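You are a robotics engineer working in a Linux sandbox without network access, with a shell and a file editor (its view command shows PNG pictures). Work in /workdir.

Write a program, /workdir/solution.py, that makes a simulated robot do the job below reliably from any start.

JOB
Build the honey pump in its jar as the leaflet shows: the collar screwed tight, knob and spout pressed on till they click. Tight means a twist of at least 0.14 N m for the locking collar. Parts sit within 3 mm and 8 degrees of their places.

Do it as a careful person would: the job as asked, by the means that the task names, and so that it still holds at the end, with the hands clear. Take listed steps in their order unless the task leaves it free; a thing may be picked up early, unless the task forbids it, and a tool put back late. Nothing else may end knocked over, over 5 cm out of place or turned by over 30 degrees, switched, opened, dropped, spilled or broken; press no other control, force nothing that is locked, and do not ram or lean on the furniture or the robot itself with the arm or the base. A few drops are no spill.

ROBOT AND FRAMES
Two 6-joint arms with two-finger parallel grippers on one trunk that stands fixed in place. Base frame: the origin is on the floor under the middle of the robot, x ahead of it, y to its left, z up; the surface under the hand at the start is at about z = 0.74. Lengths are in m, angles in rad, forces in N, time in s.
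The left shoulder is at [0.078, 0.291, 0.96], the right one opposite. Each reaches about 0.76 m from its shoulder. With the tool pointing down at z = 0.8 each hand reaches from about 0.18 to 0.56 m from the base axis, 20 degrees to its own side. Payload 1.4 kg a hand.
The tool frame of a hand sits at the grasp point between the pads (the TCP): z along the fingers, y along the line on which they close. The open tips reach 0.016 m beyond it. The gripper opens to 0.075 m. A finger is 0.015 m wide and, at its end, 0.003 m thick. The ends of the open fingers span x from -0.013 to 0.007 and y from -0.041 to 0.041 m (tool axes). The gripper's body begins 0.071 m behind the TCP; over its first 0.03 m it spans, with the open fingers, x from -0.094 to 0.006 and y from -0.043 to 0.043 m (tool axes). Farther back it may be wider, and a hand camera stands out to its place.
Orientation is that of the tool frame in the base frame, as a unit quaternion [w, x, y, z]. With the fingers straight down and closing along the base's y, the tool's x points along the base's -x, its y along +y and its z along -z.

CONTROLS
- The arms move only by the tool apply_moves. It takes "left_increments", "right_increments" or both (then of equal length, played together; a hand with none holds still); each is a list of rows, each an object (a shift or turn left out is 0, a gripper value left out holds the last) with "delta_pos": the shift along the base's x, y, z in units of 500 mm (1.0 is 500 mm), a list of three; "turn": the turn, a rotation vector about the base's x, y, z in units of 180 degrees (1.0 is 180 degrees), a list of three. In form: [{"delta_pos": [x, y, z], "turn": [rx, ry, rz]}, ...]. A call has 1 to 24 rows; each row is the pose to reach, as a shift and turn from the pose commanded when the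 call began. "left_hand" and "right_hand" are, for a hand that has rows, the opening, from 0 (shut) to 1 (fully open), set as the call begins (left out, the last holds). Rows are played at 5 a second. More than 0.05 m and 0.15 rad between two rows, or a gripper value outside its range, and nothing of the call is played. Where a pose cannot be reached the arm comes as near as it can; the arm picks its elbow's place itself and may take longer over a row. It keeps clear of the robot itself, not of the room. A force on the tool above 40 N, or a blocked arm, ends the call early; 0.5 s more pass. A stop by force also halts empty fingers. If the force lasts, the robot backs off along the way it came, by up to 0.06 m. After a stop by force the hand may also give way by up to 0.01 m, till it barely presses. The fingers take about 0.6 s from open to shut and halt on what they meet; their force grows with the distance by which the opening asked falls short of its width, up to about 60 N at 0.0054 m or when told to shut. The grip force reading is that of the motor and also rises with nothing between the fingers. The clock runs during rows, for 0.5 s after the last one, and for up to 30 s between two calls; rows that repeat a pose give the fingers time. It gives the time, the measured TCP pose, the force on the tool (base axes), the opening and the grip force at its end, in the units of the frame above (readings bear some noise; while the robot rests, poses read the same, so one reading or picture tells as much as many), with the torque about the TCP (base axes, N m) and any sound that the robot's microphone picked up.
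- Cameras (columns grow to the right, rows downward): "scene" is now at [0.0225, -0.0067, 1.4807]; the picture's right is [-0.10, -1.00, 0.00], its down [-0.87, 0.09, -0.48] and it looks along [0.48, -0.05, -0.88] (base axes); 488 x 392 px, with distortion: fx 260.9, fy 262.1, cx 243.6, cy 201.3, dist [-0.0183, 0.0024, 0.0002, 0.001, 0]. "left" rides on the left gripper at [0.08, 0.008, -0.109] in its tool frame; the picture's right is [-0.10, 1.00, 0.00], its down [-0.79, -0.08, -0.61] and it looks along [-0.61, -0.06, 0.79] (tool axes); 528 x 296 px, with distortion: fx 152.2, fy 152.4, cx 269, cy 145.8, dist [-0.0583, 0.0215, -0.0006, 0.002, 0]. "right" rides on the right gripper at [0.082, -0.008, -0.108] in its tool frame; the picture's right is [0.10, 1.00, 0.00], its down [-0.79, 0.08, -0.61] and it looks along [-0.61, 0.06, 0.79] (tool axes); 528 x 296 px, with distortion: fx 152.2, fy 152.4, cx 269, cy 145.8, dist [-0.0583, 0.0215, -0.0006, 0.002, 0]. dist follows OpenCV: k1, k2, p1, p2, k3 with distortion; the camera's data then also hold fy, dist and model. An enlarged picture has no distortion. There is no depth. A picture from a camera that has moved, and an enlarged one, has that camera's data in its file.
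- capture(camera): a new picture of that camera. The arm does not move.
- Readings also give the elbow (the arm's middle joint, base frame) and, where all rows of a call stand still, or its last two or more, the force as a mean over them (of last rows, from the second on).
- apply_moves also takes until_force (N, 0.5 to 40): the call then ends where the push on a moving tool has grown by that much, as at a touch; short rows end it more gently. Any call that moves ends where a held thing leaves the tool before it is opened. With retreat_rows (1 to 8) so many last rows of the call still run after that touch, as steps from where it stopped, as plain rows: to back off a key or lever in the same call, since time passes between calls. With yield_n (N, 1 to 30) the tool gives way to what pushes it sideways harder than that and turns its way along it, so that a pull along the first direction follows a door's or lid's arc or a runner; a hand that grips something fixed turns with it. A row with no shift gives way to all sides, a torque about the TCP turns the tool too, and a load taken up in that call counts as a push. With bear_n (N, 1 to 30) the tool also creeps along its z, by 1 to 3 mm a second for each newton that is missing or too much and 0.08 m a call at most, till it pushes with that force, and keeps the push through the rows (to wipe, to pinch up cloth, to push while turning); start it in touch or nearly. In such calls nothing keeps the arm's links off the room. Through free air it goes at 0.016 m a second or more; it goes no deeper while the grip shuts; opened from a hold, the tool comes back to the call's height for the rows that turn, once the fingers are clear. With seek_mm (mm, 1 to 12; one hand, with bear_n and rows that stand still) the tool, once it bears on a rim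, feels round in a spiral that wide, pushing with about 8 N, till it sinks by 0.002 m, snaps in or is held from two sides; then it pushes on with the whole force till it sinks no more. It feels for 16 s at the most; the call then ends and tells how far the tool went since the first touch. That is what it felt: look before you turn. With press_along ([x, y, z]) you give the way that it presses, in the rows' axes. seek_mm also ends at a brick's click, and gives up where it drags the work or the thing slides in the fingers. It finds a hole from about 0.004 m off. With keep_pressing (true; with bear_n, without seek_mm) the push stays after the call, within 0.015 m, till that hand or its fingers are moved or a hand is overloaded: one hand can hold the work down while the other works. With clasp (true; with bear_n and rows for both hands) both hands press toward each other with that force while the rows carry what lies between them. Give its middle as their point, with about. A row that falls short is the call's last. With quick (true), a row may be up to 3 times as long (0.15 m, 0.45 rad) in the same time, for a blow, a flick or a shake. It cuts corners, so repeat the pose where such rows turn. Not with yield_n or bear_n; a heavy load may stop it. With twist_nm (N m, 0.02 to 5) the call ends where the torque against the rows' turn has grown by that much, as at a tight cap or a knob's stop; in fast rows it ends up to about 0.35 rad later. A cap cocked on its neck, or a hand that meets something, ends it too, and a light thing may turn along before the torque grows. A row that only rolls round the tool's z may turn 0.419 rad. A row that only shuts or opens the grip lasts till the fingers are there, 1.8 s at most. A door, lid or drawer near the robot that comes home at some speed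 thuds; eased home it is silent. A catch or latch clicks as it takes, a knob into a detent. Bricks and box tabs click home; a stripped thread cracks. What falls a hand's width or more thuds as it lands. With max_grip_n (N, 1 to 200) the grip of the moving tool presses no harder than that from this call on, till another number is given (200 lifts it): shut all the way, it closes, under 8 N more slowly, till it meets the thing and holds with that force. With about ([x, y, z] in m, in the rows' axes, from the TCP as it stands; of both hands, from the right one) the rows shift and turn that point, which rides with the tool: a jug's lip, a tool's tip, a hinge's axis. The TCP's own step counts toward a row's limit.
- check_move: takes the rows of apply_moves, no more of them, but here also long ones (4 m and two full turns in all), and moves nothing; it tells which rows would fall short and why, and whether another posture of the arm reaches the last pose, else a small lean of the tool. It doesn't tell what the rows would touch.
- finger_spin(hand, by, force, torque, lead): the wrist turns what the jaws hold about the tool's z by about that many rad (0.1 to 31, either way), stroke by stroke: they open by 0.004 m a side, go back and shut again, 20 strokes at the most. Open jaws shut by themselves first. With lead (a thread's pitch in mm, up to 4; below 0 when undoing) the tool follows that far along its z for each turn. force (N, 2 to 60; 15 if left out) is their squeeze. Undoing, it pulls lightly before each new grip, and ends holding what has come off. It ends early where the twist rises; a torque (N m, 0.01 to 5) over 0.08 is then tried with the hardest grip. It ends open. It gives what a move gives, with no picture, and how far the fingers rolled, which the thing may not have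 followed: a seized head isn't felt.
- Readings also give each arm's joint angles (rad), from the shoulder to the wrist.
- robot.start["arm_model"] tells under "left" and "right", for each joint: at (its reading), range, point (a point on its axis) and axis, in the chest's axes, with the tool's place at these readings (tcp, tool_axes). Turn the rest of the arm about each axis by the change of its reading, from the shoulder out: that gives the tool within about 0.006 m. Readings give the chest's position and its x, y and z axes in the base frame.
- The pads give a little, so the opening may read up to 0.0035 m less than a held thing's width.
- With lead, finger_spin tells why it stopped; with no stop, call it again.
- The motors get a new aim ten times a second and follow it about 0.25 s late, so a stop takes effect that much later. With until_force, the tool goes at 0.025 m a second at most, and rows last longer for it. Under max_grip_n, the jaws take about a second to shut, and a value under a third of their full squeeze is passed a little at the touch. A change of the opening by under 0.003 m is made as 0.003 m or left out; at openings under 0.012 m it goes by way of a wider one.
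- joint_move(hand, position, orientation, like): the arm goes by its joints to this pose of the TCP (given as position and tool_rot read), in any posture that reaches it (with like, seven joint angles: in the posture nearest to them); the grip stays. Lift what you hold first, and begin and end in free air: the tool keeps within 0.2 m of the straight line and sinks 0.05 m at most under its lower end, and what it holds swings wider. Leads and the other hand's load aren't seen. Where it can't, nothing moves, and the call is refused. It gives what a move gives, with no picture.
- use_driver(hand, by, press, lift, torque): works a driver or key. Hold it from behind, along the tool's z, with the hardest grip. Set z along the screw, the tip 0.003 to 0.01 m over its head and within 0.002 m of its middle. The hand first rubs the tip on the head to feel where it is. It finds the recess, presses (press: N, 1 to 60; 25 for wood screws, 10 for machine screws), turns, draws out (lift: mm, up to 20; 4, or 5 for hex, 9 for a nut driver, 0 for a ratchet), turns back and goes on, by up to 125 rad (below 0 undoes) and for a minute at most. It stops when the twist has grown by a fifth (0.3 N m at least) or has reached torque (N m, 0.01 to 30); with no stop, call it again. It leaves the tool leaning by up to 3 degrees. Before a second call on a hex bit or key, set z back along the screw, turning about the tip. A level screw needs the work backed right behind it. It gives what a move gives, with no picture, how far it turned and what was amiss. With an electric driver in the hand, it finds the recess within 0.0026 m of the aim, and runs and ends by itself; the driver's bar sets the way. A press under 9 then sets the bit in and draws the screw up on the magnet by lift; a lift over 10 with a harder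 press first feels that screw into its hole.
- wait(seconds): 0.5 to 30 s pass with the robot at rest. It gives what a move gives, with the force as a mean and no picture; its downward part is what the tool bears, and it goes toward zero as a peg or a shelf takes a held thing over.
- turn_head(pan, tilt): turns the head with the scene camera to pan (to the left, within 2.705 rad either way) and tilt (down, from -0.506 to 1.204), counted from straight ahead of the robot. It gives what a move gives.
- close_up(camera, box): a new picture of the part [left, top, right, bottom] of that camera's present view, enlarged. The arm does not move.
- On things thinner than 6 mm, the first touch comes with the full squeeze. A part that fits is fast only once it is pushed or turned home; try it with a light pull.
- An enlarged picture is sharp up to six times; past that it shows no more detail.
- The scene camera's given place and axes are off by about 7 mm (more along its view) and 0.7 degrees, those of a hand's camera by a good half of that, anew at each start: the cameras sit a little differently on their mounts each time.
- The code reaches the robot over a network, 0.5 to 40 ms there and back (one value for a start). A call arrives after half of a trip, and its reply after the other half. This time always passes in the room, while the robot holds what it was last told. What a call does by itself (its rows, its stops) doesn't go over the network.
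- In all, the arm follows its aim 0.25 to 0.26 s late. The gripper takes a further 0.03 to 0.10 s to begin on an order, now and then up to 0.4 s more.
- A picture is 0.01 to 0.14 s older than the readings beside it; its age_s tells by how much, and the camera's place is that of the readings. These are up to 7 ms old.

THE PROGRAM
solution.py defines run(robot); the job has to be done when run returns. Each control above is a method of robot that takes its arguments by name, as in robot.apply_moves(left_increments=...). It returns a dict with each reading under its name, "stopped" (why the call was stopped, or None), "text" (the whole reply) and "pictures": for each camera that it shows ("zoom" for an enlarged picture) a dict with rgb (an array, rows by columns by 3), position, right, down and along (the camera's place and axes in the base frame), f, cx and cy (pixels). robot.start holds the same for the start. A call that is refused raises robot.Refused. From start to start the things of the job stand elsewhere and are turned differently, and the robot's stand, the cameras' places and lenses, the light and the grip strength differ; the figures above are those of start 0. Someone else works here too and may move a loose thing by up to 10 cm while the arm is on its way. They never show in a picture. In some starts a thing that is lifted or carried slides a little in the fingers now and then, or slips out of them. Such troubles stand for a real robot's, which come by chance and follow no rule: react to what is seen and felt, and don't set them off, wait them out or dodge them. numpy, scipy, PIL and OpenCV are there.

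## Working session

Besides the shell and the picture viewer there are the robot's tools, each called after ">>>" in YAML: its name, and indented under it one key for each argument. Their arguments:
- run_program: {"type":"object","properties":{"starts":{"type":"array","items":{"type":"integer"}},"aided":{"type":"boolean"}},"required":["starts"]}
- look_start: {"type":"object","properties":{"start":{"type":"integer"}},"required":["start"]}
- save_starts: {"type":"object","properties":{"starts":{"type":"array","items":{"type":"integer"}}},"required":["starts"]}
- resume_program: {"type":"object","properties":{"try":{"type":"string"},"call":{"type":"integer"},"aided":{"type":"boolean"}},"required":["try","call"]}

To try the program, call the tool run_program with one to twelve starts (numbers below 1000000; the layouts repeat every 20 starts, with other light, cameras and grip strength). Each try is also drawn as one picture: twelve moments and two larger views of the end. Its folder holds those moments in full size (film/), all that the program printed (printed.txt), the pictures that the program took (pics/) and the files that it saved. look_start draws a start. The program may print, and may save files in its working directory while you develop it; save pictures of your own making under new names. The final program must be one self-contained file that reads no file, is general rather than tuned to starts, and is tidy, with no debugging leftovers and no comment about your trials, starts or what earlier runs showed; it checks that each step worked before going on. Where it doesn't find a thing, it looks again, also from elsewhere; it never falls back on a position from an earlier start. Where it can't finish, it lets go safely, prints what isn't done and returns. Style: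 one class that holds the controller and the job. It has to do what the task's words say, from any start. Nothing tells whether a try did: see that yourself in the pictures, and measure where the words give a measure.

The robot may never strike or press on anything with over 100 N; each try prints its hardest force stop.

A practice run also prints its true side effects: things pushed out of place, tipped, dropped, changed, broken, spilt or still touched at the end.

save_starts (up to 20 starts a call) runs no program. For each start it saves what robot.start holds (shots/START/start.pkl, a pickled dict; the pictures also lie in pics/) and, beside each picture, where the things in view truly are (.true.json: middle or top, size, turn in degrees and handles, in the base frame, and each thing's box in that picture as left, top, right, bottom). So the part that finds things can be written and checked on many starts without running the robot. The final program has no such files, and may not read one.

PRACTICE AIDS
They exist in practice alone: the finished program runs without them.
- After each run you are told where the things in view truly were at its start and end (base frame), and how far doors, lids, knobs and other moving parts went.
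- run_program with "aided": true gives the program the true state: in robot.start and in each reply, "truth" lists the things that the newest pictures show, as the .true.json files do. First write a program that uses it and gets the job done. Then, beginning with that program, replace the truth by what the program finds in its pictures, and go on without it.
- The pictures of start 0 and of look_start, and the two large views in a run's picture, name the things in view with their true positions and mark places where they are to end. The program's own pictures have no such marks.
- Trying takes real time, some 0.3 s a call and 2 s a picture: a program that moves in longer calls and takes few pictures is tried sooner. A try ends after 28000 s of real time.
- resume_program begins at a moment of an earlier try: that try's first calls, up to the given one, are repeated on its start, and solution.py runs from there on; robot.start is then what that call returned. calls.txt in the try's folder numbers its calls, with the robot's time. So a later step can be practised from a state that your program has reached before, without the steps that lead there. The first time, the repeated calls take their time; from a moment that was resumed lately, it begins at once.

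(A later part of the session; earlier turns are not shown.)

```bash
cd /workdir && cat src/g_control.py src/h_look.py
```

```text
# ---------------------------------------------------------------- the controller and the job

class HoneyPump:
    """Drives the robot through the leaflet. A step that can't be done raises RuntimeError."""

    def __init__(self, robot):
        self.robot = robot
        self.troubles = RuntimeError, ValueError, robot.Refused
        self.reply = robot.start
        self.arms = [self.make_arm(name, side) for name, side in SIDES.items()]
        self.scene = Record(name="scene", lens=robot.start["pictures"]["scene"], chain=None)
        self.fixtures = []
        self.parts = kit_parts()
        self.kit = Record(**{part.name.replace(" ", "_"): part for part in self.parts})
        self.chance = np.random.default_rng(0)
        self.clicked = self.swaying = False
        self.set_seats()

    def make_arm(self, name, side):
        lens, shoulder = self.reply["pictures"][name], pose((0.06, 0.3 * side, 0.96))
        told = self.told_tool(name)
        arm = Record(name=name, side=side, lens=lens, shoulder=shoulder, foot=shoulder, flaws=FLAW_MEAN,
                     doubt=np.diag(FLAW_SPREAD ** 2), flank=np.zeros(6), way=np.ones(6), part=None,
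                     angles=joint_angles(inverse(shoulder) @ told), width=FULL_OPENING, placed=False, push=0.0,
                     mount=node(inverse(told) @ told_camera(lens), 4 * MM, 0.1 * DEG))
        arm.aim = arm.wanted = arm.angles
        arm.rests = resting_postures(arm, np.array(self.reply["pictures"]["scene"]["position"]))
        self.renew(arm)
        return arm

    # ---- readings

    def told_tool(self, name):
        turn = Rotation.from_quat(np.roll(self.reply[name + "_tool_rot"], -1))
        return pose(self.reply[name + "_position"], turn.as_matrix())

    def take(self, reply):
        self.reply = reply
        self.clicked |= re.search("heard:.*(snap|click)", reply["text"]) is not None
        for arm in self.arms:
            angles = joint_angles(inverse(arm.shoulder) @ self.told_tool(arm.name))
            moved = length(tool_at(angles)[:3, 3] - tool_at(arm.angles)[:3, 3]) > 0.15 * MM
            width, arm.width = arm.width, reply[arm.name + "_width"]
            if moved or abs(width - arm.width) > 0.15 * MM or np.abs(angles - arm.angles).max() > 0.004:
                self.swaying |= np.abs(angles - arm.angles).max() > 0.05
                note_travel(arm, angles)
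                self.renew(arm)

    def renew(self, arm):
        """Gives the arm new nodes for where it is now; earlier views keep the ones that they saw."""
        tool, _, doubt = tool_doubt(arm)
        arm.tool = node(tool)
        arm.tool.weight = np.linalg.inv(doubt)
        arm.chain = arm.tool, arm.mount
        frames = true_links(arm, arm.angles)
        pieces = [(arm.name + " finger", FINGER_SHAPES[side], arm.tool, node(pose(side * arm.width / 2 * Y)))
                  for side in (-1, 1)]
        pieces += [("palm", PALM, arm.tool), *[("limb", form, node(frames[k])) for k, form in LIMB_SHAPES.items()]]
        arm.things = [thing(*piece, margin=25 * MM) for piece in pieces]

    def other(self, arm):
        return self.arms[arm is self.arms[0]]

    def standing(self, *left_out):
        """The fixtures, and the parts that are known to lie or sit somewhere."""
        return self.fixtures + [thing(part.name, part.shape, *part.chain) for part in self.parts
                                if len(part.chain) == 1 and not any(part is item for item in left_out)]

    def carried(self, arm):
        return arm.things + [thing(part.name, part.shape, arm.tool, part.chain[1]) for part in [arm.part] if part]

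    def held_pose(self, arm):
        return arm.tool.pose @ arm.part.chain[1].pose

    def part_with(self, arm):
        """Notes that the held part is no longer in the hand; gives it."""
        part, frame, arm.part = arm.part, self.held_pose(arm), None
        part.chain, part.over_pump = (node(frame, 3 * MM, 5 * DEG),), on_pump(frame)
        return part

    def things(self):
        return self.standing() + self.carried(self.arms[0]) + self.carried(self.arms[1])

    # ---- moving

    def send(self, arm, aims, **options):
        """Plays joint aims as rows; tells whether all of them were played."""
        for first in range(0, len(aims), 24):
            start, tools = tool_at(arm.aim), tool_at(np.array(aims[first:first + 24]))
            rows = [{"delta_pos": ((tool - start)[:3, 3] / 0.5).tolist(),
                     "turn": (rotvec(tool[:3, :3] @ start[:3, :3].T) / np.pi).tolist()} for tool in tools]
            self.take(self.robot.apply_moves(**{arm.name + "_increments": rows}, **options))
            arm.aim = aims[first:first + 24][-1]
            halted = self.reply["stopped"] or "out of reach" in self.reply["text"] or "seek_mm" in options
            if halted:
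                arm.push = 0.0
                self.jump(arm, arm.angles)
            if arm.part and arm.width < arm.part.width - 3 * MM:
                part = self.part_with(arm)
                part.chain = ()
                raise RuntimeError(f"the {part.name} slipped out of the fingers")
            if halted:
                return False
        return True

    def jump(self, arm, angles):
        """A move by absolute pose, after which the robot's aim is known again."""
        arm.aim = arm.wanted = angles
        aim = np.clip(angles + yielding(arm, angles), JOINT_LOW, JOINT_HIGH)
        tool, side = arm.shoulder @ tool_at(aim), arm.side
        turn = np.roll(Rotation.from_matrix(tool[:3, :3]).as_quat(), 1)
        like = [-side * aim[0], aim[1], 0.0, aim[2], aim[3], np.pi / 2 + side * aim[4], -side * aim[5]]
        with contextlib.suppress(self.robot.Refused):
            self.take(self.robot.joint_move(hand=arm.name, position=tool[:3, 3].tolist(), orientation=turn.tolist(),
                                            like=list(map(float, like))))
            arm.aim = aim

    def drive(self, arm, route, pace=1.0, **options):
        """Follows joint angles, aiming ahead by what friction and load hold back; tells whether it got through."""
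        if leeway(np.array(route)).min() < -0.12:
            raise RuntimeError(f"the {arm.name} arm can't reach that far")
        aims = [arm.aim]
        for there in route:
            way = np.where(np.abs(there - arm.wanted) > 1e-3, np.sign(there - arm.wanted), arm.way)
            lead = way * FRICTION_LAG + yielding(arm, there)
            if (way != arm.way).any():
                aims += row_aims(aims[-1], arm.wanted + lead, 1.0)
            aims += row_aims(aims[-1], there + lead, pace)
            arm.wanted, arm.way = there, way
        return self.send(arm, aims[1:], **options)

    def line(self, arm, tool):
        """Joint angles along the straight line from where the tool was sent last to a pose."""
        start = true_links(arm, arm.wanted)[6]
        count = 1 + int(length(twist(start, tool) * (1, 1, 1, 0.1, 0.1, 0.1)) / (10 * MM))
        return [motor_angles(arm, between(start, tool, k / count)) for k in range(1, count + 1)]

    def glide(self, arm, tool, pace=0.25):
        return self.drive(arm, self.line(arm, tool), pace)

    def trim(self, arm, share):
        """The robot's aim drifts off the one reckoned here; a share of what the arm missed is put down to that."""
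        arm.aim = arm.aim + share * np.clip(arm.angles - arm.wanted, -0.06, 0.06)

    def line_up(self, arm, tool, direction, within, point=(0, 0, 0)):
        """Brings a point of the tool to its place by short runs in a direction, since joints stick on small steps."""
        held_back = 0
        for _ in range(8):
            miss = carry(arm.tool.pose, point) - carry(tool, point)
            if length(np.cross(miss, direction)) < within and length(miss) < 2 * MM + within:
                return
            held_back = (held_back + 1) * (miss @ direction < -6 * MM)
            if held_back > 3:
                raise RuntimeError(f"the {arm.name} hand has met something")
            self.trim(arm, 0.7 if length(miss) > 2 * MM else 0.35)
            goal, start = (motor_angles(arm, pose(-back * direction) @ tool) for back in (0, 8 * MM))
            way = np.where(goal > start, 1, -1)
            self.drive(arm, [start - 0.6 * way * FRICTION_LAG, *np.linspace(start, goal, 4)[1:]], 0.6)

    def gaps(self, arm, postures, things):
        """The room that the arm and its load have in each of these postures."""
        frames = true_links(arm, postures)
        gaps = [limb_room(frames, things), hand_room(frames[:, 6], arm.width, things)]
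        if arm.part:
            gaps.append(clearance(frames[:, 6] @ arm.part.chain[1].pose, arm.part.beads, things))
        return np.min(gaps, 0)

    def find_route(self, arm, goal, strays, margin):
        """The shortest way through free air over some postures of raised arm and some stray ones, or None."""
        things = self.standing() + self.carried(self.other(arm))
        ends = np.array([arm.angles, goal])
        room, tools = self.gaps(arm, ends, things) - 1.5 * MM, tool_at(ends)

        def clear(postures):
            from_ends = length(tool_at(postures)[:, None, :3, 3] - tools[:, :3, 3])
            return self.gaps(arm, postures, things) > np.minimum((room + margin * from_ends / 0.15).min(1), margin)
        upward = np.vstack([Z, *hoop(0.5, 1, count=6)[1:6 * bool(strays) + 1]])
        raised = pose(np.multiply.outer((0.03, 0.08, 0.14), upward)[:, :, None]) @ tools
        raised = joint_angles(raised).reshape(-1, 6)
        lifts = [end + (0, -up, out, (up - out) * keep, 0, 0) for end in (*ends, ends.mean(0))
                 for up, out in ((0.12, 0), (0.3, 0), (0.3, -0.25), (0.5, 0.3), (0.7, 0.2)) for keep in (0, 1)]
        stops = np.vstack([arm.rests[0], raised, lifts])
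        stops = np.vstack([stops, self.chance.choice(stops, strays) + self.chance.normal(0, 0.15, (strays, 6))])
        stops = stops.clip(JOINT_LOW, JOINT_HIGH)
        stops = np.vstack([ends, stops[clear(stops)]])
        costs = length((stops[:, None] - stops) * (1, 1, 0.7, 0.4, 0.3, 0.2)) + 0.1
        checked = {}
        while len(checked) < 150 + 3 * strays:
            total, before = dijkstra(costs, indices=0, return_predecessors=True)
            if not np.isfinite(total[1]):
                break
            order = [1]
            while order[0]:
                order.insert(0, before[order[0]])
            for a, b in zip(order, order[1:]):
                if (a, b) not in checked:
                    checked[a, b] = clear(np.linspace(stops[a], stops[b], 3 + int(costs[a, b] / 0.025))).all()
                if not checked[a, b]:
                    costs[a, b] = np.inf
                    break
            else:
                return stops[order[1:]]
        return None

    def follow(self, arm, goal, efforts=3):
        """Takes the arm to joint angles through free air; tells whether it got there."""
        for strays, margin, pace in ((0, 22 * MM, 1), (150, 22 * MM, 1), (150, 8 * MM, 0.4))[:efforts]:
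            route = self.find_route(arm, goal, strays, margin)
            if route is not None:
                arrived = self.drive(arm, route, pace * (0.7 if arm.part else 1))
                self.trim(arm, 0.5 * arrived)
                return arrived
        return False

    def park(self, arm):
        if np.abs(arm.angles - arm.rests[0]).max() > 0.1:
            self.follow(arm, arm.rests[0])

    def travel(self, arm, tool):
        """Takes the tool to a pose, with the other arm out of its way."""
        self.park(self.other(arm))
        if not self.follow(arm, motor_angles(arm, tool)):
            raise RuntimeError(f"the {arm.name} arm did not get through")

    def set_fingers(self, arm, opening, force=200):
        opening = float(np.clip(opening / FULL_OPENING, 0, 1))
        self.drive(arm, [arm.wanted], max_grip_n=force, **{arm.name + "_hand": opening})

    # ---- looking

    def snap(self, camera, around=None, radius=0.0):
        """A picture of a camera: the whole of it, or the enlarged surroundings of a point."""
        if around is None:
            picture = self.robot.capture(camera=camera.name)["pictures"][camera.name]
        else:
            box = zoom_box(camera.lens, carry(inverse(placed(camera.chain)), around), radius)
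            picture = self.robot.close_up(camera=camera.name, box=box)["pictures"]["zoom"]
        view = make_view(picture)
        view.camera, view.chain, view.things = camera, camera.chain or view.chain, self.things()
        return view

    def find_kit(self):
        """Finds the board and the jar with the scene camera, and sets everything in their frame.

        If they don't show, the arms will rest elsewhere for the next look.
        """
        for arm in self.arms:
            if self.fixtures:
                self.park(arm)
            else:
                self.jump(arm, arm.rests[0])
        for gaze in None, (0.0, 0.95), (0.6, 0.95), (-0.6, 0.95):
            if gaze and "head pan, tilt" in self.reply:
                self.take(self.robot.turn_head(pan=gaze[0], tilt=gaze[1]))
            self.scene.chain = None
            view = self.snap(self.scene)
            for guess in board_guesses(view):
                self.set_kit(guess)
                camera = node(inverse(guess) @ view.told, 30 * MM, 2 * DEG)
                view.chain, view.things, self.scene.chain = (camera,), self.things(), (camera,)
                motions = pose(grid(*[steps(-40, 40, 4) * MM] * 2, [0])) @ spin(Z, steps(-3, 3, 1) * DEG)[:, None]
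                lock_on([view], camera, inverse(camera.pose) @ motions.reshape(-1, 4, 4) @ camera.pose, 10 * MM)
                views = self.scene_views()
                fit(views, [camera], np.array([5, 3, 2, 1, 0, 0]) * MM, LANDMARKS)
                if kit_agreement(views) > 0.55:
                    yaw = rot(rotvec(view.told[:3, :3] @ camera.pose[:3, :3].T) * Z)
                    self.set_kit(pose(view.told[:3, 3] - yaw @ camera.pose[:3, 3], yaw))
                    self.scene.chain = node(camera.pose, 0.5 * MM, 0.05 * DEG),
                    return
        for arm in self.arms:
            arm.rests.append(arm.rests.pop(0))
        raise RuntimeError("the board with the jar was not found")

    def follow_kit(self):
        """The board is not fixed to the table; if it has shifted, the arms and the camera are set anew in its frame."""
        views, shift = self.scene_views(), node(np.eye(4), np.array([8, 8, 0.01]) * MM, np.array([0.01, 0.01, 2]) * DEG)
        for view in views:
            view.chain = shift, *view.chain
        fit(views, [shift], np.array([8, 5, 3, 2, 1, 0]) * MM, LANDMARKS)
        if kit_agreement(views) < 0.35:
            self.find_kit()
        elif length(twist(np.eye(4), shift.pose) * np.repeat([1, 0.2], 3)) > 1.2 * MM:
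            self.scene.chain = node(placed(views[0].chain), 0.5 * MM, 0.05 * DEG),
            self.set_kit(self.arms[0].shoulder @ inverse(shift.pose @ self.arms[0].foot))

    def set_kit(self, kit):
        self.fixtures = [thing(name, form, node(np.eye(4))) for name, form in
                         (("board", BOARD), ("stands", STANDS), ("jar", JAR), ("table", TABLE), ("room", KEEP_OUT))]
        self.fixtures.append(thing("trunk", TRUNK, node(inverse(kit)), margin=12 * MM))
        for arm in self.arms:
            arm.foot = inverse(kit) @ arm.shoulder
            arm.doubt[:6, :6] += np.diag([3 * MM, 3 * MM, 0, 0, 0, 0.4 * DEG]) ** 2
            self.renew(arm)

    def scene_views(self):
        return [self.snap(self.scene, (x, y, 0.02), 0.16) for x, y in grid((-0.11, 0.08), (-0.16, 0.16))]

    def place_camera(self, arm, view):
        """Places a hand's camera on the hand by the fingers in its pictures."""
        shifts, tool, fingers = pose(grid(*[steps(-10, 10, 1) * MM] * 3)), arm.tool.pose, [arm.name + " finger"]
        views = [view, self.snap(arm, carry(tool, -0.012 * Z), 0.035)]
        scores = sum(try_motions(each, tool @ shifts @ inverse(tool), 2.0, fingers) for each in views)
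        arm.mount.pose = inverse(shifts[scores.argmax()]) @ arm.mount.prior
        fit(views, [arm.mount], np.array([2, 1, 0.5, 0]) * MM, fingers)

    def place_hand(self, arm, view):
        """Places a hand by a whole picture of its camera; tells whether the picture bears that out.

        The hand is sought widely the first time, and whenever the kit doesn't show where it should.
        """
        reckoned, doubt = arm.tool.pose, np.sqrt(np.diag(np.linalg.inv(arm.tool.weight)))
        slack = np.clip(2 * length(doubt[:3]) + 0.4 * length(doubt[3:]), 2 * MM, 10 * MM)
        fit([view], [arm.tool], slack * np.array([1, 0.6, 0.3, 0]), LANDMARKS)
        nearby, score = arm.tool.pose, kit_agreement([view]) * arm.placed
        if score > 0.45:
            return True
        turns = pose(rotation=rot(grid(*[steps(-12, 12, 1) * DEG] * 2, steps(-7.5, 7.5, 2.5) * DEG)))
        motions, eye = pose(np.outer((-0.015, 0, 0.015), Z))[:, None] @ turns, pose(arm.mount.pose[:3, 3])
        weight, (looser, needed) = arm.tool.weight, (16, 0.62) if arm.placed else (1, 0.4)
        arm.tool.pose, arm.tool.weight = reckoned, weight / looser
        if lock_on([view], arm.tool, eye @ motions.reshape(-1, 4, 4) @ inverse(eye), 10 * MM) > needed:
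            arm.placed, arm.doubt = True, arm.doubt * looser
            return True
        arm.tool.pose, arm.tool.weight = nearby if score > 0.3 else reckoned, weight
        if not arm.placed:
            raise RuntimeError(f"the {arm.name} camera did not make out the kit")
        return score > 0.3

    def look(self, arm, around, radius):
        """A whole and an enlarged picture of a hand's camera, with the hand placed by them."""
        if self.swaying:
            self.take(self.robot.wait(seconds=0.7))
            self.swaying = False
        views = [self.snap(arm)]
        if not arm.placed:
            self.place_camera(arm, views[0])
        sure = self.place_hand(arm, views[0])
        views.append(self.snap(arm, around, radius))
        if sure:
            self.learn(arm, fit(views, [arm.tool], (1.5 * MM, 0.7 * MM, 0), LANDMARKS))
        return views

    def learn(self, arm, information):
        floor = np.diag(np.repeat([0.25 * MM, 0.06 * DEG], 3) ** 2)
        learn_flaws(arm, arm.tool.pose, np.linalg.inv(np.linalg.inv(information + np.eye(6)) + floor))
        arm.tool.prior, arm.tool.weight = arm.tool.pose, np.linalg.inv(tool_doubt(arm)[2])

    def go_to_watch(self, arm, target, distances, worth, screens=(), squints=(0,)):
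        """Aims a hand's camera at a target from the free place whose line of sight is worth most."""
        heading, slope, distance, roll, squint = grid(steps(-165, 180, 15) * DEG, steps(0, 70, 10) * DEG, distances,
                                                      steps(-90, 90, 30) * DEG, squints).T
        sights = tool_pose(target, heading, slope, roll) @ pose(-np.outer(distance, Z))
        tools = sights @ spin(X, squint) @ spin(Y, 15 * DEG) @ pose(-arm.mount.pose[:3, 3])
        postures = motor_angles(arm, tools)
        scores = worth(sights) - 1.5 * distance - 0.03 * length(postures - arm.angles) - 0.2 * np.abs(squint)
        usable = np.flatnonzero((leeway(postures) > 0.05) & (tools[:, 2, 3] > 0.12) & np.isfinite(scores))
        screens = [*screens, *self.other(arm).things]
        things = self.standing() + self.carried(self.other(arm)) + screens
        for batch in np.array_split(usable[np.argsort(-scores[usable])], 1 + len(usable) // 40):
            batch = batch[~hidden(np.asarray(target), sights[batch, :3, 3], screens, start=10 * MM)]
            for k in batch[self.gaps(arm, postures[batch], things) > 26 * MM] if len(batch) else ():
                if self.follow(arm, postures[k], 1):
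                    return True
        return False
```

```bash
cd /workdir && cat src/i_survey.py src/j_plan.py
```

```text
    # ---- finding the parts

    def look_over(self, gaze, places):
        """Views of the whole board from the scene camera, and from both hands along a line of sight."""
        def worth(sights):
            return sights[:, :3, 2] @ gaze + 0.5 * np.abs(sights[:, 1, 1] * gaze[2])
        for arm in self.arms:
            self.park(arm)
        views, screens = self.scene_views(), self.standing(*[part for part in self.parts if not part.done])
        for arm in self.arms:
            for around in np.multiply(places, (1, arm.side, 1)):
                if self.go_to_watch(arm, around, (0.34, 0.39, 0.45), worth, screens):
                    views += self.look(arm, around, 0.135)[1:]
            self.park(arm)
        return views

    def survey(self, views):
        """Places every loose part that the views show; one that they don't speak against stays where it was."""
        loose = [part for part in self.parts if not part.done and len(part.chain) < 2]
        earlier = {part.name: part.chain for part in loose}
        for part in loose:
            part.guesses = [placed(part.chain)] if part.chain else part.guesses
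            part.chain, views = (), showing(views, part)
        order = "knob ring lid body collar spout plunger spring ball".split()
        for afresh in False, True:
            for part in sorted(loose, key=lambda part: order.index(part.name.split()[-1])):
                if not part.chain and (afresh or part.guesses):
                    found = [clues(view) for view in views]
                    frames = part.guesses + (part.homes + likely_poses(part, found, self.chance) if afresh else [])
                    score, link = best_fit(part, frames, found)
                    if score > (0.1 if afresh else 0.18):
                        part.chain = link,
                    elif score > -0.05 and not afresh:
                        part.chain = earlier[part.name]
                    views = showing(views, part, *part.chain)
        for part in loose:
            part.views = views
        return views

    def confirm(self, arm, part, afresh=False):
        """Refines a loose part's place by a hand's camera; one that isn't there is forgotten."""
        if on_pump(placed(part.chain)):
            return self.watch(part, placed(part.chain), [arm])
        middle, radius = carry(placed(part.chain), part.shape.middle), part.shape.reach + 30 * MM
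        views = part.views or [self.snap(self.scene, middle, radius)]
        views = showing(views + self.look(arm, middle, radius)[1:], part)
        found, link = [clues(view) for view in views], node(placed(part.chain), 3 * MM, 5 * DEG)
        if afresh:
            near = SEARCH_AREA[length((SEARCH_AREA - middle)[:, :2]) < 20 * MM]
            score, best = best_fit(part, [link.pose, *likely_poses(part, found, self.chance, near)], found)
            link = best if score > 0 else link
        fit_part(part, link, showing(views, part, link), (3 * MM, 2 * MM, 1 * MM, 0.5 * MM, 0))
        part.chain, part.views = (link,), views
        outlined, visible = agreement(showing(views[-1:], part, link), part.name)
        if outlined < (0.29 if afresh else 0.22 * (visible > 30)) and support(part, link.pose, found[-1]) < 0.08:
            part.chain, part.views, part.guesses = (), views[-1:], []
        return bool(part.chain)

    def watch(self, part, frame, hands):
        """Places a part that is on the pump, near a pose; one that the cameras don't show there is forgotten."""
        link = node(frame, *part.seat.play)
        around, radius = carry(frame, part.shape.middle), part.shape.reach + 25 * MM
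        views = [self.look(hand, around, radius)[1] for hand in hands] + [self.snap(self.scene, around, radius)]
        views = showing(views, part, link)
        shifts = grid(steps(-4, 4, 1), steps(-4, 4, 1), steps(-8, 16, 1)) * MM
        scores = sum(try_motions(view, pose(shifts), 1.5, [part.name]) for view in views) - length(shifts * (30, 30, 8))
        scores -= 30 * np.maximum(part.seat.height - frame[2, 3] - shifts[:, 2], 0)
        link.pose, link.prior = pose(shifts[scores.argmax()] * [(1, 1, 1), Z]) @ frame
        fit(views, [link], np.array([1.5, 1, 0.6, 0]) * MM, [part.name])
        part.chain = (link,) if agreement(views, part.name)[0] > part.seat.plainness else ()
        return bool(part.chain)

    def view_closely(self, point, distances, worth, **options):
        """Sends the nearer hand, or else the other one, to look at a point; gives those that got there."""
        for arm in sorted(self.arms, key=lambda arm: length(arm.foot[:3, 3] - point)):
            self.park(self.other(arm))
            if not arm.part and self.go_to_watch(arm, point, distances, worth, **options):
                return [arm]
        return []

    def inspect(self, part):
        """Has a close look at a loose part, from a side from which it has not been seen yet."""
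        middle = carry(placed(part.chain), part.shape.middle)
        seen = unit([X, *[middle - placed(view.chain)[:3, 3] for view in part.views]])

        def worth(sights):
            return np.minimum(angle_between(sights[:, None, :3, 2], seen).min(1), 0.6)
        hands = self.view_closely(middle, (0.26, 0.32, 0.4), worth, screens=self.standing(part))
        return not hands or self.confirm(hands[0], part, afresh=True)

    def locate(self, part):
        views = []
        for gaze, places in ROUNDS:
            if part.chain and self.inspect(part):
                return
            refuting = part.views * (len(part.views) == 1)
            views = self.survey(views + refuting + self.look_over(gaze, places))
        if not part.chain or not self.inspect(part):
            raise RuntimeError(f"the {part.name} was not found")

    def find_parts(self):
        views = []
        for gaze, places in ROUNDS:
            if not all(part.chain for part in self.parts):
                views = self.survey(views + self.look_over(gaze, places))

    # ---- planning

    def hold_costs(self, arm, frames, grips, things, lift=LIFT, spare=SPARE, approach=APPROACH):
        """What it costs an arm to be at a part in each of these poses by each grip; infinite where it can't."""
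        if frames.ndim > 2 and len(frames) > 1 and frames.size * len(grips.tools) > 16 * 100000:
            return np.concatenate([self.hold_costs(arm, half, grips, things, lift, spare, approach)
                                   for half in np.array_split(frames, 2)])
        tools = frames[..., None, :, :] @ grips.tools
        costs = np.where(tools[..., 2, 2] < 0.2, 0.0, np.inf)
        openings = np.broadcast_to(grips.widths + spare, costs.shape)

        def reach(tools, _):
            return 25 * (leeway(motor_angles(arm, tools)) - 0.04)

        def room(tools, openings):
            gap = hand_room(tools, openings, things) / MM
            return np.maximum(gap - 0.5, (gap + 2.5) / 25)

        def shut_room(tools, openings):
            return 3 * finger_room(tools, openings - spare - 1 * MM, things) / MM + 5

        def elbow_room(tools, _):
            return limb_room(true_links(arm, motor_angles(arm, tools)), things) / MM - 3

        def comfort(tools, _):
            postures = motor_angles(arm, tools) + 0.25 * arm.side * np.eye(6)[0]
            return 1 / (0.01 + postures ** 2 @ (0.5, 0.1, 0, 0, 0.15, 0.1))
        ends = [*dict.fromkeys([(0, 0), (lift, 0), (0, approach)])]
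        tests = [*itertools.product((reach, room), [*ends, (lift / 2, 0)]), *itertools.product([elbow_room], ends),
                 (shut_room, (0, 0)), (comfort, (0, 0))]
        for test, (up, back) in tests:
            live = np.isfinite(costs)
            if live.any():
                margin = test(pose(up * Z) @ tools[live] @ pose(-back * Z), openings[live])
                costs[live] += np.where(margin > 0, 1 / (np.abs(margin) + 0.1), np.inf)
        return costs

    def gate_pose(self, gate):
        """The pose of a part as it begins to pass a gate."""
        upright = placed(self.kit.body.chain)[:3, :3] if self.kit.body.done else np.eye(3)
        heading = rot(rotvec(upright) * Z)
        return pose(carry(placed(gate.host.chain), gate.point) - gate.height * Z, heading)

    def rest_pose(self, part):
        """Where a part comes to rest on its seat."""
        frame = self.gate_pose(part.seat.gates[-1])
        frame[2, 3] = part.seat.height
        return frame

    def seat_costs(self, arm, part, grips):
        """What it costs to put a part on its seat: for each depth to let go at, each turn of it and each grip."""
        gates, depths = part.seat.gates, part.seat.depths
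        frames = pose(-np.outer(depths, Z))[:, None] @ self.gate_pose(gates[-1]) @ part.symmetries
        lift = self.gate_pose(gates[0])[2, 3] + HOVER - frames[0, 0, 2, 3]
        costs = self.hold_costs(arm, frames, grips, self.standing(part), lift, RELEASE)
        if part.seat.clicks:
            costs[..., length(carry(grips.tools, 8 * MM * Z)[:, :2]) > 14 * MM] = np.inf
        live = np.isfinite(costs)
        if live.any():
            postures = motor_angles(arm, (frames[:, :, None] @ grips.tools)[live])
            frames = links(postures)
            lever = length((frames[:, 6] - frames[:, 3])[:, :2, 3])
            costs[live] += 0.2 / leeway(postures) + 3 * np.tanh((lever / 0.15) ** 2) * part.seat.clicks
        return costs + 0.5 * np.arange(len(depths))[:, None, None]

    def free_spots(self, part, ups):
        """Poses in which a part can be set down on the board with one of these sides up, at the roomiest places."""
        flat = lay_flat(part, pose(rotation=swing(ups, Z)) @ pose(-part.shape.middle))
        flat[:, 2, 3] -= headroom(part.shape, pose(0.5 * Z) @ flat)[0] - 0.5
        turns = [spin(Z, steps(0, 0 if part.round and frame[2, 2] > 0.9 else 340, 20) * DEG) @ frame for frame in flat]
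        others = [item for item in self.standing(part) if item.name not in ("board", "table", "room", "trunk")]
        room = cv2.distanceTransform(1 - footprint(others, 90), cv2.DIST_L2, 5) * CELL
        places = grid(steps(-90, 90, 1), steps(-90, 90, 1), [0]) * CELL
        appeal = self.chance.normal(0, 1 * MM, len(places)) - 0.03 * length(places - (-0.1, 0, 0))
        offsets, footing = part.beads[:, :3] - part.shape.middle, (26 if part is self.kit.lid else 44) * MM
        core = part.shape.middle + unit(offsets) * np.minimum(length(offsets), footing)[:, None]
        spots = []
        for turn in np.vstack(turns):
            gaps = cv2.erode(room, footprint([thing("", part.shape, node(turn))], 25)).ravel()
            on_board = ground(places + carry(turn, core).min(0)) + ground(places + carry(turn, core).max(0)) == 0
            worth = np.where(on_board & (gaps > 9 * MM), np.minimum(gaps, 35 * MM) + appeal, -np.inf)
            for _ in range(8):
                if np.isfinite(worth.max()):
                    spots.append(pose(places[worth.argmax()]) @ turn)
                    worth[length(places - places[worth.argmax()]) < 50 * MM] = -np.inf
        return np.reshape(spots, (-1, 4, 4))

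    def detours(self, part, direct):
        """Spots to set a part down at and take it anew; the cost of finishing from each, and by each grip."""
        spots, things = self.free_spots(part, part.rests), self.standing(part)
        holds = np.array([self.hold_costs(arm, spots[:, None] @ part.symmetries, part.grips, things).min(1)
                          for arm in self.arms])
        by_grip, rolling = direct, spots[:, 2, 2] < 0.9
        for _ in range(3):
            by_spot = (holds + by_grip[:, None]).min((0, 2)) + DETOUR * (1 + rolling * part.round)
            by_grip = np.minimum(direct, (holds + by_spot[:, None]).min(1, initial=np.inf) + part.grips.costs)
        return spots, by_spot, by_grip

    def direct_costs(self, part):
        return np.array([self.seat_costs(arm, part, part.grips).min((0, 1)) for arm in self.arms]) + part.grips.costs

    def plan_strokes(self):
        """The arm, and its grip, that can turn the collar farthest at a stroke; and the collar's turns along it."""
        tools = tool_pose(17 * MM * Z, 0, steps(-40, 50, 5) * DEG) @ pose(np.array([2, 0, -6]) * MM)
        ways = Record(tools=tools, widths=np.full(len(tools), COLLAR_WIDTH))
        turns = spin(Z, steps(360, -360, -5) * DEG)
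        frames = pose(np.r_[self.rest_pose(self.kit.collar)[:2, 3], COLLAR_HOME]) @ turns
        costs = np.array([self.hold_costs(arm, frames, ways, self.standing(), 0, RELEASE) for arm in self.arms])
        for count in range(25, 4, -2):
            sums = np.lib.stride_tricks.sliding_window_view(costs, count, axis=1).sum(-1)
            if np.isfinite(sums.min()):
                side, first, k = np.unravel_index(sums.argmin(), sums.shape)
                return self.arms[side], turns[first:first + count] @ tools[k]
        raise RuntimeError("no hand can turn the collar")

    def plan_pick(self, part):
        """The best way to take a loose part.

        In a tight place the hand may come from straight above, and askew: the part then turns to the fingers.
        """
        frames, things = placed(part.chain) @ part.symmetries, self.standing(part)
        ways, picks = [], []
        for turn, along in [(SKEWS[0], True)] + [(turn, False) for turn in SKEWS]:
            way = Record(skew=pose(8 * MM * Z, rot(turn)) @ pose(-8 * MM * Z), spare=SPARE + 20 * MM * length(turn),
                         along=along)
            askew = Record(tools=part.grips.tools @ way.skew, widths=part.grips.widths)
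            costs = np.array([self.hold_costs(arm, frames, askew, things, LIFT, way.spare, APPROACH * along)
                              for arm in self.arms])
            tools, live = frames[:, None] @ askew.tools, np.isfinite(costs).any(0)
            if not along:
                live[live] = fitting(thing("", part.shape, *part.chain), tools[live],
                                     np.broadcast_to(askew.widths + way.spare, live.shape)[live], -Z)
            costs += np.where(live, 0.5 * (not along) + 12 * length(turn), np.inf)
            costs += sum(3 * (angle_between(tools[..., :3, 2], tried) < 20 * DEG) for tried in part.tried)
            ways.append(way)
            picks.append(costs)
            if np.min(picks) < 3:
                break
        onward = self.direct_costs(part)
        if (picks + onward[:, None]).min() > 1.5 * DETOUR:
            onward = self.detours(part, onward)[2]
        costs = picks + np.square(picks) / 10 + onward[:, None]
        best = way, side, turn, k = np.unravel_index(costs.argmin(), costs.shape)
        return Record(arm=self.arms[side], grip=part.symmetries[turn] @ part.grips.tools[k], width=part.grips.widths[k],
                      cost=costs[best], risk=np.array(picks)[best], onward=onward, **vars(ways[way]))

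    def plan_drag(self, part, plan):
        """The arm, the pose of its shut fingertips on a part, and a shift that betters a plan to take it; or None.

        The steeper the fingers stand, the better they catch.
        """
        frame, things = placed(part.chain), self.standing(part)
        steady = part.name in SQUAT and abs(frame[2, 2]) > 0.95
        if not steady and np.isfinite(plan.cost):
            return None
        corners = carry(frame, part.shape.corners)
        heights = corners @ (frame[:3, 2] * frame[2, 2] if steady else Z)
        top = corners[heights > heights.max() - 0.5 * MM].mean(0)
        shifts = np.multiply.outer((0.04, 0.08, 0.12), hoop(1, 0, count=24)[1:]).reshape(-1, 3)
        ways = pose(np.multiply.outer(steps(0.125, 1, 0.125), shifts)) @ frame
        shifts = shifts[(clearance(pose(3 * MM * Z) @ ways, part.beads, things).min(0) > -1 * MM)
                        & (np.abs(headroom(part.shape, ways[-1]).min(0)) < 3 * MM)]
        ends = pose(shifts)[:, None] @ frame @ part.symmetries
        picks = np.array([self.hold_costs(arm, ends, part.grips, things).min(1) for arm in self.arms])
        picks, best = (picks + plan.onward[:, None]).min((0, 2)), (plan.cost, None)
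        for arm in self.arms:
            leans = grid(steps(-180, 175, 5), steps(0, 70, 5), steps(-180, 170, 10)) * DEG
            for _ in range(3):
                tips = tool_pose(top, *leans.T) @ pose(np.array([-1, 0, -16]) * MM)
                tips[:, 2, 3] += np.abs(tips[:, 2, :2]) @ (4 * MM, 4 * MM)
                costs = self.hold_costs(arm, np.eye(4), Record(tools=tips, widths=0.0), things, HOVER, 0, 0)
                costs += 2 / np.maximum(-tips[:, 2, 2] - tips[:, 2, 0].clip(-0.3), 0.01)
                few = np.argsort(costs)[:150]
                leans = np.repeat(leans[few], 30, 0) + self.chance.normal(0, 2 * DEG, (4500, 3))
            ways = pose(np.multiply.outer((0.3, 0.6, 1), shifts))
            costs = (self.hold_costs(arm, ways, Record(tools=tips[few], widths=0.0), things, HOVER, 0, 0).mean(0)
                     + costs[few] + picks[:, None])
            if costs.min(initial=np.inf) < best[0]:
                shift, k = np.unravel_index(costs.argmin(), costs.shape)
                best = costs.min(), (arm, tips[few[k]], shifts[shift])
        return best[1]
```

```bash
cd /workdir && cat src/k_handle.py src/l_job.py
```

```text
    # ---- handling

    def pick(self, part, plan):
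        """Takes hold of a part; gives the arm that has it."""
        if not np.isfinite(plan.cost):
            part.chain, part.views, part.guesses = (), [], []
            raise RuntimeError(f"no hand can get at the {part.name}")
        arm, grip = plan.arm, plan.grip @ plan.skew
        planned = placed(part.chain) @ grip
        part.tried.append(planned[:3, 2])
        self.set_fingers(arm, plan.width + plan.spare)
        way = planned[:3, 2] if plan.along else -Z
        self.travel(arm, pose(-APPROACH * way) @ planned)
        if not self.confirm(arm, part) or length(twist(planned, placed(part.chain) @ grip) * REACH) > 8 * MM:
            raise RuntimeError(f"the {part.name} was not where it had been")
        tool = placed(part.chain) @ grip
        # On the board's edge, the finger on the low side has to touch first, or the part is pushed off.
        sides = ground(carry(tool, np.outer((plan.width / 2, -plan.width / 2), Y) + 8 * MM * Z))
        self.close_in(arm, tool @ pose(2.5 * MM * np.sign(sides[0] - sides[1]) * Y), way)
        self.grasp(arm, plan.width, part.force, plan.spare - SPARE)
        slip = twist(tool, arm.tool.pose) * (1, 0, 1, 0, 1, 0)
        held = node(inverse(twisted(plan.grip, slip)), 2 * MM, 3 * DEG)
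        arm.part, part.width = part, min(arm.width, plan.width)
        part.chain, part.views, part.guesses = (arm.tool, held), [], []
        return arm

    def drag(self, part, plan):
        """Draws a part to a better place with the shut fingertips on top of it; tells whether there was a way.

        The tips first rub a small circle, so that they drop into the part's hole if it has one.
        """
        way = self.plan_drag(part, plan)
        if way:
            arm, tool, shift = way
            self.set_fingers(arm, 0)
            self.travel(arm, pose(HOVER * Z) @ tool)
            self.look(arm, tool[:3, 3], 80 * MM)
            self.line_up(arm, pose(4 * MM * Z) @ tool, -Z, 1.5 * MM, 15 * MM * Z)
            self.glide(arm, pose(-2 * MM * Z) @ tool, 0.1)
            arm.push = 2.0
            rub = np.vstack([hoop(4, -2, count=8), -2 * Z]) * MM
            self.drive(arm, [motor_angles(arm, pose(spot) @ tool) for spot in rub], 0.1)
            self.glide(arm, pose(shift - 2 * MM * Z) @ tool, 0.15)
            arm.push = 0.0
            self.glide(arm, pose(shift + HOVER * Z) @ tool)
            part.guesses = list(pose(np.outer((0, 1), shift)) @ placed(part.chain))
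            part.chain, part.views, part.tried = (), [], []
        return bool(way)

    def close_in(self, arm, tool, way):
        """Brings the open fingers along a way to a grip."""
        for back, within in (0.6 * APPROACH, 2.5 * MM), (0, 1.2 * MM):
            self.glide(arm, pose(-back * way) @ tool)
            self.line_up(arm, pose(-back * way) @ tool, way, within)

    def grasp(self, arm, width, force, extra=0.0):
        """Shuts the fingers gently, and then firmly if they have met something of this width, or some extra."""
        self.set_fingers(arm, 0, 8)
        if arm.width > width + 3.5 * MM:
            self.set_fingers(arm, 0, min(force, 18))
        if not -3.5 * MM < arm.width - width < 3.5 * MM + extra:
            self.back_off(arm, width + SPARE + extra)
            raise RuntimeError("the fingers missed the part")
        self.set_fingers(arm, 0, force)

    def lift(self, arm):
        """Raises the held part straight up, clear of what it stood on."""
        held, middle = self.held_pose(arm), arm.part.shape.middle
        depth = (carry(self.gate_pose(arm.part.seat.gates[0]), middle) - carry(held, middle))[2]
        self.glide(arm, pose((max(depth + HOVER, 0) if on_pump(held) else LIFT) * Z) @ true_links(arm, arm.wanted)[6])

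    def back_off(self, arm, opening):
        """Opens the fingers and draws the hand back along them."""
        self.set_fingers(arm, opening)
        self.glide(arm, arm.tool.pose @ pose(-APPROACH * Z))

    def let_go(self, arm):
        self.part_with(arm)
        self.back_off(arm, arm.width + RELEASE + 1 * MM)

    def measure(self, arm, around, radius, helpers=(), hosts=()):
        """Places the held part in the hand, and what it is to go on, by all cameras that can see them."""
        part, held = arm.part, arm.part.chain[1]
        hands, hosts = [arm, *helpers], [host for host in hosts if host.chain]
        for host in hosts:
            frame = placed(host.chain)
            host.chain = node(pose((host.seat.height - frame[2, 3]) * Z) @ frame, *host.seat.play),
        views = [view for hand in hands for view in self.look(hand, around, radius)]
        views.append(self.snap(self.scene, around, radius))
        zooms = views[1::2] + views[-1:]
        pivots = [0] if "ball" in part.name else steps(-24, 24, 2)
        slips = twist_grid(steps(-12, 12, 1.5), [0], steps(-12, 12, 1.5), [0], pivots, [0])
        pad = pose(8 * MM * Z)
        slips, doubt = pad @ twisted(np.eye(4), slips) @ inverse(pad), length(slips / np.repeat([8 * MM, 16 * DEG], 3))
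        motions = arm.tool.pose @ slips @ inverse(arm.tool.pose)
        scores = sum(try_motions(view, motions, max(1.0, 0.7 * MM * view.size[1] / 2 / radius), [part.name])
                     for view in zooms)
        held.pose = held.prior = slips[(scores - 0.04 * doubt).argmax()] @ held.pose
        nodes = [held, self.scene.chain[0], *[hand.tool for hand in helpers], *[host.chain[0] for host in hosts]]
        names = [part.name, *LANDMARKS, *[host.name for host in hosts]]
        fit(views, nodes, np.array([1.5, 1, 0.6, 0.3, 0]) * MM, names)

    def attend(self, arm, point, descent):
        """Sends the free hand to watch a point from across the line of sight of this arm, which is to descend."""
        helper, own = self.other(arm), unit(point - placed(arm.chain)[:3, 3])
        lowered = [thing(item.name, item.shape, node(pose(-descent * Z)), *item.chain, margin=5 * MM)
                   for item in arm.things]

        def worth(sights):
            return np.abs(np.cross(sights[:, :3, 2], own)[:, 2]) + 0.3 * sights[:, 2, 2]
        return [helper] * any(self.go_to_watch(helper, point + rise * Z, (0.24, 0.28, 0.33, 0.4), worth, lowered)
                              for rise in (0, 50 * MM))

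    def tool_over(self, arm, gate, turn, height):
        """The tool's pose with the held part so high over a gate."""
        return pose(height * Z) @ self.gate_pose(gate) @ turn @ inverse(arm.part.chain[1].pose)

    def offset(self, arm, gate, turn):
        """How far the held part is from entering a gate."""
        mouth = carry(placed(gate.host.chain), gate.point)
        return carry(arm.tool.pose @ inverse(self.tool_over(arm, gate, turn, 0)), mouth) - mouth

    def align(self, arm, gate, turn, helpers):
        """Brings the held part to just over a gate."""
        part = arm.part
        for allowed in np.array([1.2, 1.2, 1.6, 2])[:gate.looks] * gate.within:
            mouth = carry(placed(gate.host.chain), gate.point)
            middle = (mouth + carry(self.held_pose(arm), part.shape.middle)) / 2
            self.measure(arm, middle, 0.8 * part.shape.reach + 25 * MM, helpers, [gate.host])
            miss, tool = self.offset(arm, gate, turn), self.tool_over(arm, gate, turn, 5 * MM)
            if length(miss[:2]) < allowed and miss[2] < 9 * MM:
                return
            if miss[2] > 12 * MM:
                self.glide(arm, tool)
            point = carry(inverse(self.tool_over(arm, gate, turn, 0)), carry(placed(gate.host.chain), gate.point))
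            self.line_up(arm, tool, -Z, gate.within, point)

    def seek(self, arm, force=5):
        """Feels round on a rim till the held part sinks in."""
        self.send(arm, [arm.aim] * 2, bear_n=force, seek_mm=4, press_along=[0, 0, -1])

    def put(self, arm, turn, depth):
        """Lowers the held part through the gates of its seat, watched by the other hand."""
        gates = arm.part.seat.gates
        self.travel(arm, self.tool_over(arm, gates[0], turn, HOVER))
        descent = self.held_pose(arm)[2, 3] - self.gate_pose(gates[-1])[2, 3] + depth
        helpers = self.attend(arm, carry(placed(gates[-1].host.chain), gates[-1].point).clip((-1, -1, 0.1)), descent)
        for gate in gates:
            retreat = self.offset(arm, gate, turn)[2] if gate is not gates[0] else 0
            for _ in range(4):
                self.align(arm, gate, turn, helpers)
                below = min(depth, 9 * MM)
                self.glide(arm, self.tool_over(arm, gate, turn, -below), 0.06)
                if self.offset(arm, gate, turn)[2] > 5.5 * MM - below:
                    self.seek(arm)
                if self.offset(arm, gate, turn)[2] < 5.5 * MM - below:
                    break
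                self.glide(arm, self.tool_over(arm, gate, turn, max(retreat, 12 * MM)))
            else:
                raise RuntimeError(f"the {arm.part.name} did not go in")
        if depth > below:
            self.glide(arm, self.tool_over(arm, gate, turn, -depth), 0.15)
        return helpers

    def shove(self, arm, tool, force):
        """A short push straight down with the tool at a pose; it eases off within the same call."""
        self.glide(arm, tool)
        light, arm.push = arm.push, force
        rows = row_aims(arm.aim, arm.wanted + yielding(arm, arm.wanted), 0.8)
        arm.push = light
        return self.send(arm, rows + rows[-1:] * 2 + rows[::-1] + [arm.aim])

    def press(self, arm):
        """Pushes the held part home, harder by steps and then rocking it, till it clicks."""
        part, gate = arm.part, arm.part.seat.gates[-1]
        offs = length(twist(self.gate_pose(gate) @ part.symmetries, self.held_pose(arm))[:, 3:])
        turn, rocks = part.symmetries[offs.argmin()], [spin(axis, 2.5 * DEG) for axis in (Y, -Y, X, -X)]
        arm.push = 3.0
        for force, rock in [(force, np.eye(4)) for force in range(13, 32, 3)] + [(31, rock) for rock in rocks]:
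            if self.clicked or not self.shove(arm, self.tool_over(arm, gate, rock @ turn, -part.seat.depths[0]), force):
                break
        arm.push = 0.0
        self.glide(arm, self.tool_over(arm, gate, turn, part.seat.height - self.gate_pose(gate)[2, 3]))

    # ---- the job

    def set_seats(self):
        """For each part: the gates that it passes, how deep it may be let go, and the height at which it rests."""
        kit, jar = self.kit, Record(name="jar", chain=())

        def gate(host, point, height, within, looks=4):
            return Record(host=host, point=np.multiply(point, MM), height=height * MM, within=within * MM, looks=looks)

        def seat(height, depths, *gates, clicks=False, shades=None, plainness=0.37, play=((0.8, 0.8, 1), 2.5)):
            return Record(height=height * MM, depths=np.multiply(depths, MM), gates=gates, clicks=clicks, shades=shades,
                          plainness=plainness, play=(np.multiply(play[0], MM), np.multiply(play[1], DEG)))
        barrel, outlet, rod = (kit.body, (*BARREL, 112)), (kit.body, (*OUTLET, 103.7)), (kit.plunger, (0, 0, 85))
        kit.body.seat = seat(4.3, [13], gate(jar, (0, 0, JAR_TOP), 0, 6, 1), gate(jar, (0, 0, 15), 0, 0.6, 1),
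                             plainness=0.45, play=((0.6, 0.6, 0.05), (0.05, 0.05, 1)))
        kit.first_ball.seat = seat(20, [-4, -8], gate(*barrel, -8, 2.5, 1), shades=(3, 13.8))
        kit.second_ball.seat = seat(20, [-4, -8], gate(*outlet, -8, 2, 1), shades=(3, 10.7))
        kit.spring.seat = seat(28, [30, 22, 15], gate(*barrel, 0, 0.6), shades=(10.6, 13.8))
        kit.plunger.seat = seat(83, [35, 25], gate(*barrel, 0, 0.4))
        kit.lid.seat = seat(90.3, [26, 20, 14], gate(kit.body, (0, 7, 165), 0, 3, 1),
                            gate(kit.body, (0, 0, 112), 0, 0.6), plainness=0.57)
        kit.collar.seat = seat(100.2, [14, 10], gate(*rod, 23, 1), gate(*barrel, 0, 0.6))
        kit.ring.seat = seat(120.4, [25, 18, 12], gate(*rod, 0, 0.8))
        kit.knob.seat = seat(158, [11], gate(*rod, 0, 0.6), clicks=True)
        kit.spout.seat = seat(108.4, [17], gate(*outlet, -16, 0.8), clicks=True, plainness=0.3)

    def holding(self, arm):
        """The grip as it now is."""
        return Record(tools=inverse(arm.part.chain[1].pose)[None], widths=np.array([arm.width]))

    def holder(self, part):
        return next((arm for arm in self.arms if arm.part is part), None)

    def set_down(self, arm, spots, costs=0.0, limit=np.inf):
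        """Sets the held part down at the best of some spots, if that costs less than a limit."""
        part = arm.part
        frames = spots[:, None] @ part.symmetries
        costs = self.hold_costs(arm, frames, self.holding(arm), self.standing(part))[..., 0].T + costs
        if costs.min(initial=np.inf) >= limit:
            return False
        tool = frames[np.unravel_index(costs.T.argmin(), costs.T.shape)] @ inverse(part.chain[1].pose)
        self.travel(arm, pose(LIFT * Z) @ tool)
        self.glide(arm, pose(8 * MM * Z) @ tool)
        self.glide(arm, pose(-1 * MM * Z) @ tool, 0.06)
        if arm.tool.pose[2, 3] > tool[2, 3] + 8 * MM:
            raise RuntimeError(f"the {part.name} did not come down on the board")
        self.let_go(arm)
        return True

    def bring(self, part):
        """Gets a part into a hand that can put it on its seat; gives the arm, the part's turn and its depth."""
        for _ in range(7):
            if not self.holder(part):
                self.locate(part)
                plan = self.plan_pick(part)
                if (plan.risk > 7 or plan.cost > 26) and self.drag(part, plan):
                    continue
                self.lift(self.pick(part, plan))
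                part.tried.pop()
            arm = self.holder(part)
            self.measure(arm, carry(self.held_pose(arm), part.shape.middle), part.shape.reach + 25 * MM)
            costs = self.seat_costs(arm, part, self.holding(arm))[..., 0]
            if costs.min() > 20 and self.set_down(arm, *self.detours(part, self.direct_costs(part))[:2], costs.min()):
                continue
            if not np.isfinite(costs.min()):
                break
            depth, turn = np.unravel_index(costs.argmin(), costs.shape)
            return arm, part.symmetries[turn], part.seat.depths[depth]
        raise RuntimeError(f"no grip was found with which the {part.name} goes in")

    def peer(self, part):
        """Looks down a tube for a part: the metal that it shades is as bright as the tube's rim while it is bare."""
        gate, rest = part.seat.gates[0], self.rest_pose(part)
        mouth, (inner, outer) = carry(placed(gate.host.chain), gate.point), part.seat.shades
        for arm in self.view_closely(mouth, (0.17, 0.2, 0.24), lambda sights: -40 * sights[:, 2, 2],
                                     squints=steps(-40, 40, 20) * DEG):
            view = self.look(arm, mouth, 30 * MM)[1]
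            shaded = carry(rest, hoop(inner, 0) * MM)
            shaded = shaded[~hidden(placed(view.chain)[:3, 3], shaded, view.things, start=50 * MM)]
            if len(shaded):
                return colours(view, shaded).mean() < 0.32 * colours(view, mouth + hoop(outer, 0) * MM).mean()
        return False

    def seated(self, part, hands=()):
        """Whether the cameras show a part on its seat; one that is yet to click may stand a little proud."""
        rest = self.rest_pose(part)
        if part.seat.shades:
            part.chain = ()
            return self.peer(part)
        hands = hands or self.view_closely(carry(rest, part.shape.middle).clip((-1, -1, 0.1)), (0.2, 0.25, 0.3),
                                           lambda sights: -np.abs(sights[:, 2, 2] + 0.6))
        if not self.watch(part, rest, hands):
            return False
        proud = 2 * (part.seat.clicks and not self.clicked)
        off = twist(rest, placed(part.chain)) / np.r_[np.array([3, 3, 3 + proud]) * MM, np.array([6, 6, 5]) * DEG]
        return np.abs(off[:5 if part.round else 6]).max() < 1

    def leave(self, arm, helpers=()):
        """Leaves the held part on its seat, pressed if it clicks, and sees that it is there."""
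        part = arm.part
        if part.seat.clicks:
            self.press(arm)
        self.let_go(arm)
        if not self.seated(part, [arm, *helpers]):
            raise RuntimeError(f"the {part.name} is not home")

    def install(self, part):
        """Puts a part on its seat; if it doesn't click by the grip that brought it, it is gripped anew."""
        near = on_pump(placed(part.chain)) if part.chain else part.over_pump
        if self.holder(part) or not near or not self.seated(part):
            arm, turn, depth = self.bring(part)
            self.clicked = False
            self.follow_kit()
            self.leave(arm, self.put(arm, turn, depth))
        if part.seat.clicks and not self.clicked:
            self.leave(self.pick(part, self.plan_pick(part)))
            if not self.clicked:
                raise RuntimeError(f"the {part.name} has not clicked")
        part.done = True

    def turn_collar(self, arm, stroke, force, legs, pace, **options):
        """One stroke in some legs, and the way back with open fingers.

        Gives the twist that was read last, infinite if the robot stopped; a leg that reads tight is the last.
        """
        self.grasp(arm, COLLAR_WIDTH, force)
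        arm.push = 4.0
        for leg in legs:
            free = self.drive(arm, leg, pace, **options)
            felt = self.reply[arm.name + "_ft_torque"][2] if free else np.inf
            if felt > TIGHT:
                break
        arm.push = 0.0
        self.set_fingers(arm, COLLAR_WIDTH + RELEASE)
        reached = length(stroke - arm.angles).argmin()
        self.drive(arm, [*stroke[reached:0:-2], stroke[0]])
        return felt

    def tighten(self, collar):
        """Screws the collar down; once it resists, its twist is measured in a slow turn with a hard grip."""
        arm, grips = self.plan_strokes()
        self.set_fingers(arm, COLLAR_WIDTH + RELEASE)
        home = pose(np.r_[self.rest_pose(collar)[:2, 3], COLLAR_HOME])
        self.travel(arm, home @ grips[0] @ pose(-APPROACH * Z))
        self.look(arm, home[:3, 3], 50 * MM)
        self.close_in(arm, home @ grips[0], grips[0, :3, 2])
        stroke = np.array([motor_angles(arm, home @ grip) for grip in grips])
        for _ in range(350 // len(stroke)):
            if (self.turn_collar(arm, stroke, 28, [stroke[::2]], 0.9, twist_nm=0.2) > 0.5 * TIGHT
                    and TIGHT < self.turn_collar(arm, stroke, 45, stroke[1:11, None], 0.25) < np.inf):
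                break
        else:
            raise RuntimeError("the collar does not come tight")
        self.back_off(arm, COLLAR_WIDTH + RELEASE)
        collar.seat.height = COLLAR_HOME
        if not self.seated(collar):
            raise RuntimeError("the collar is tight, but not down on the lid")

    def stand_down(self):
        """Clears the hands from the work; what they hold is set down on the board."""
        for arm in self.arms:
            arm.push = 0.0
            with contextlib.suppress(*self.troubles):
                close = self.gaps(arm, arm.angles[None], self.standing())[0] < 12 * MM
                if arm.part:
                    if close or on_pump(self.held_pose(arm)):
                        self.lift(arm)
                    self.set_down(arm, self.free_spots(arm.part, arm.part.rests))
                elif close:
                    self.back_off(arm, arm.width + RELEASE)
        for arm in self.arms:
            with contextlib.suppress(*self.troubles):
                self.park(arm)

    def persist(self, step, *arguments):
        """Tries a step till it works; tells whether it did."""
        for _ in range(ATTEMPTS):
            try:
                if self.scene.chain and step != self.find_kit:
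                    self.follow_kit()
                step(*arguments)
                return True
            except self.troubles as trouble:
                print(f"Trouble: {trouble}.")
                self.stand_down()
        return False

    def build(self):
        tasks = [("find the kit", self.find_kit), ("find the parts", self.find_parts)]
        for part in self.parts:
            tasks.append((f"fit the {part.name}", self.install, part))
            if part is self.kit.collar:
                tasks.append(("tighten the collar", self.tighten, part))
        while tasks and self.persist(*tasks[0][1:]):
            tasks.pop(0)
        self.stand_down()
        print("Not done: " + ", ".join(task[0] for task in tasks) if tasks else "The pump is built.")


def run(robot):
    HoneyPump(robot).build()
```

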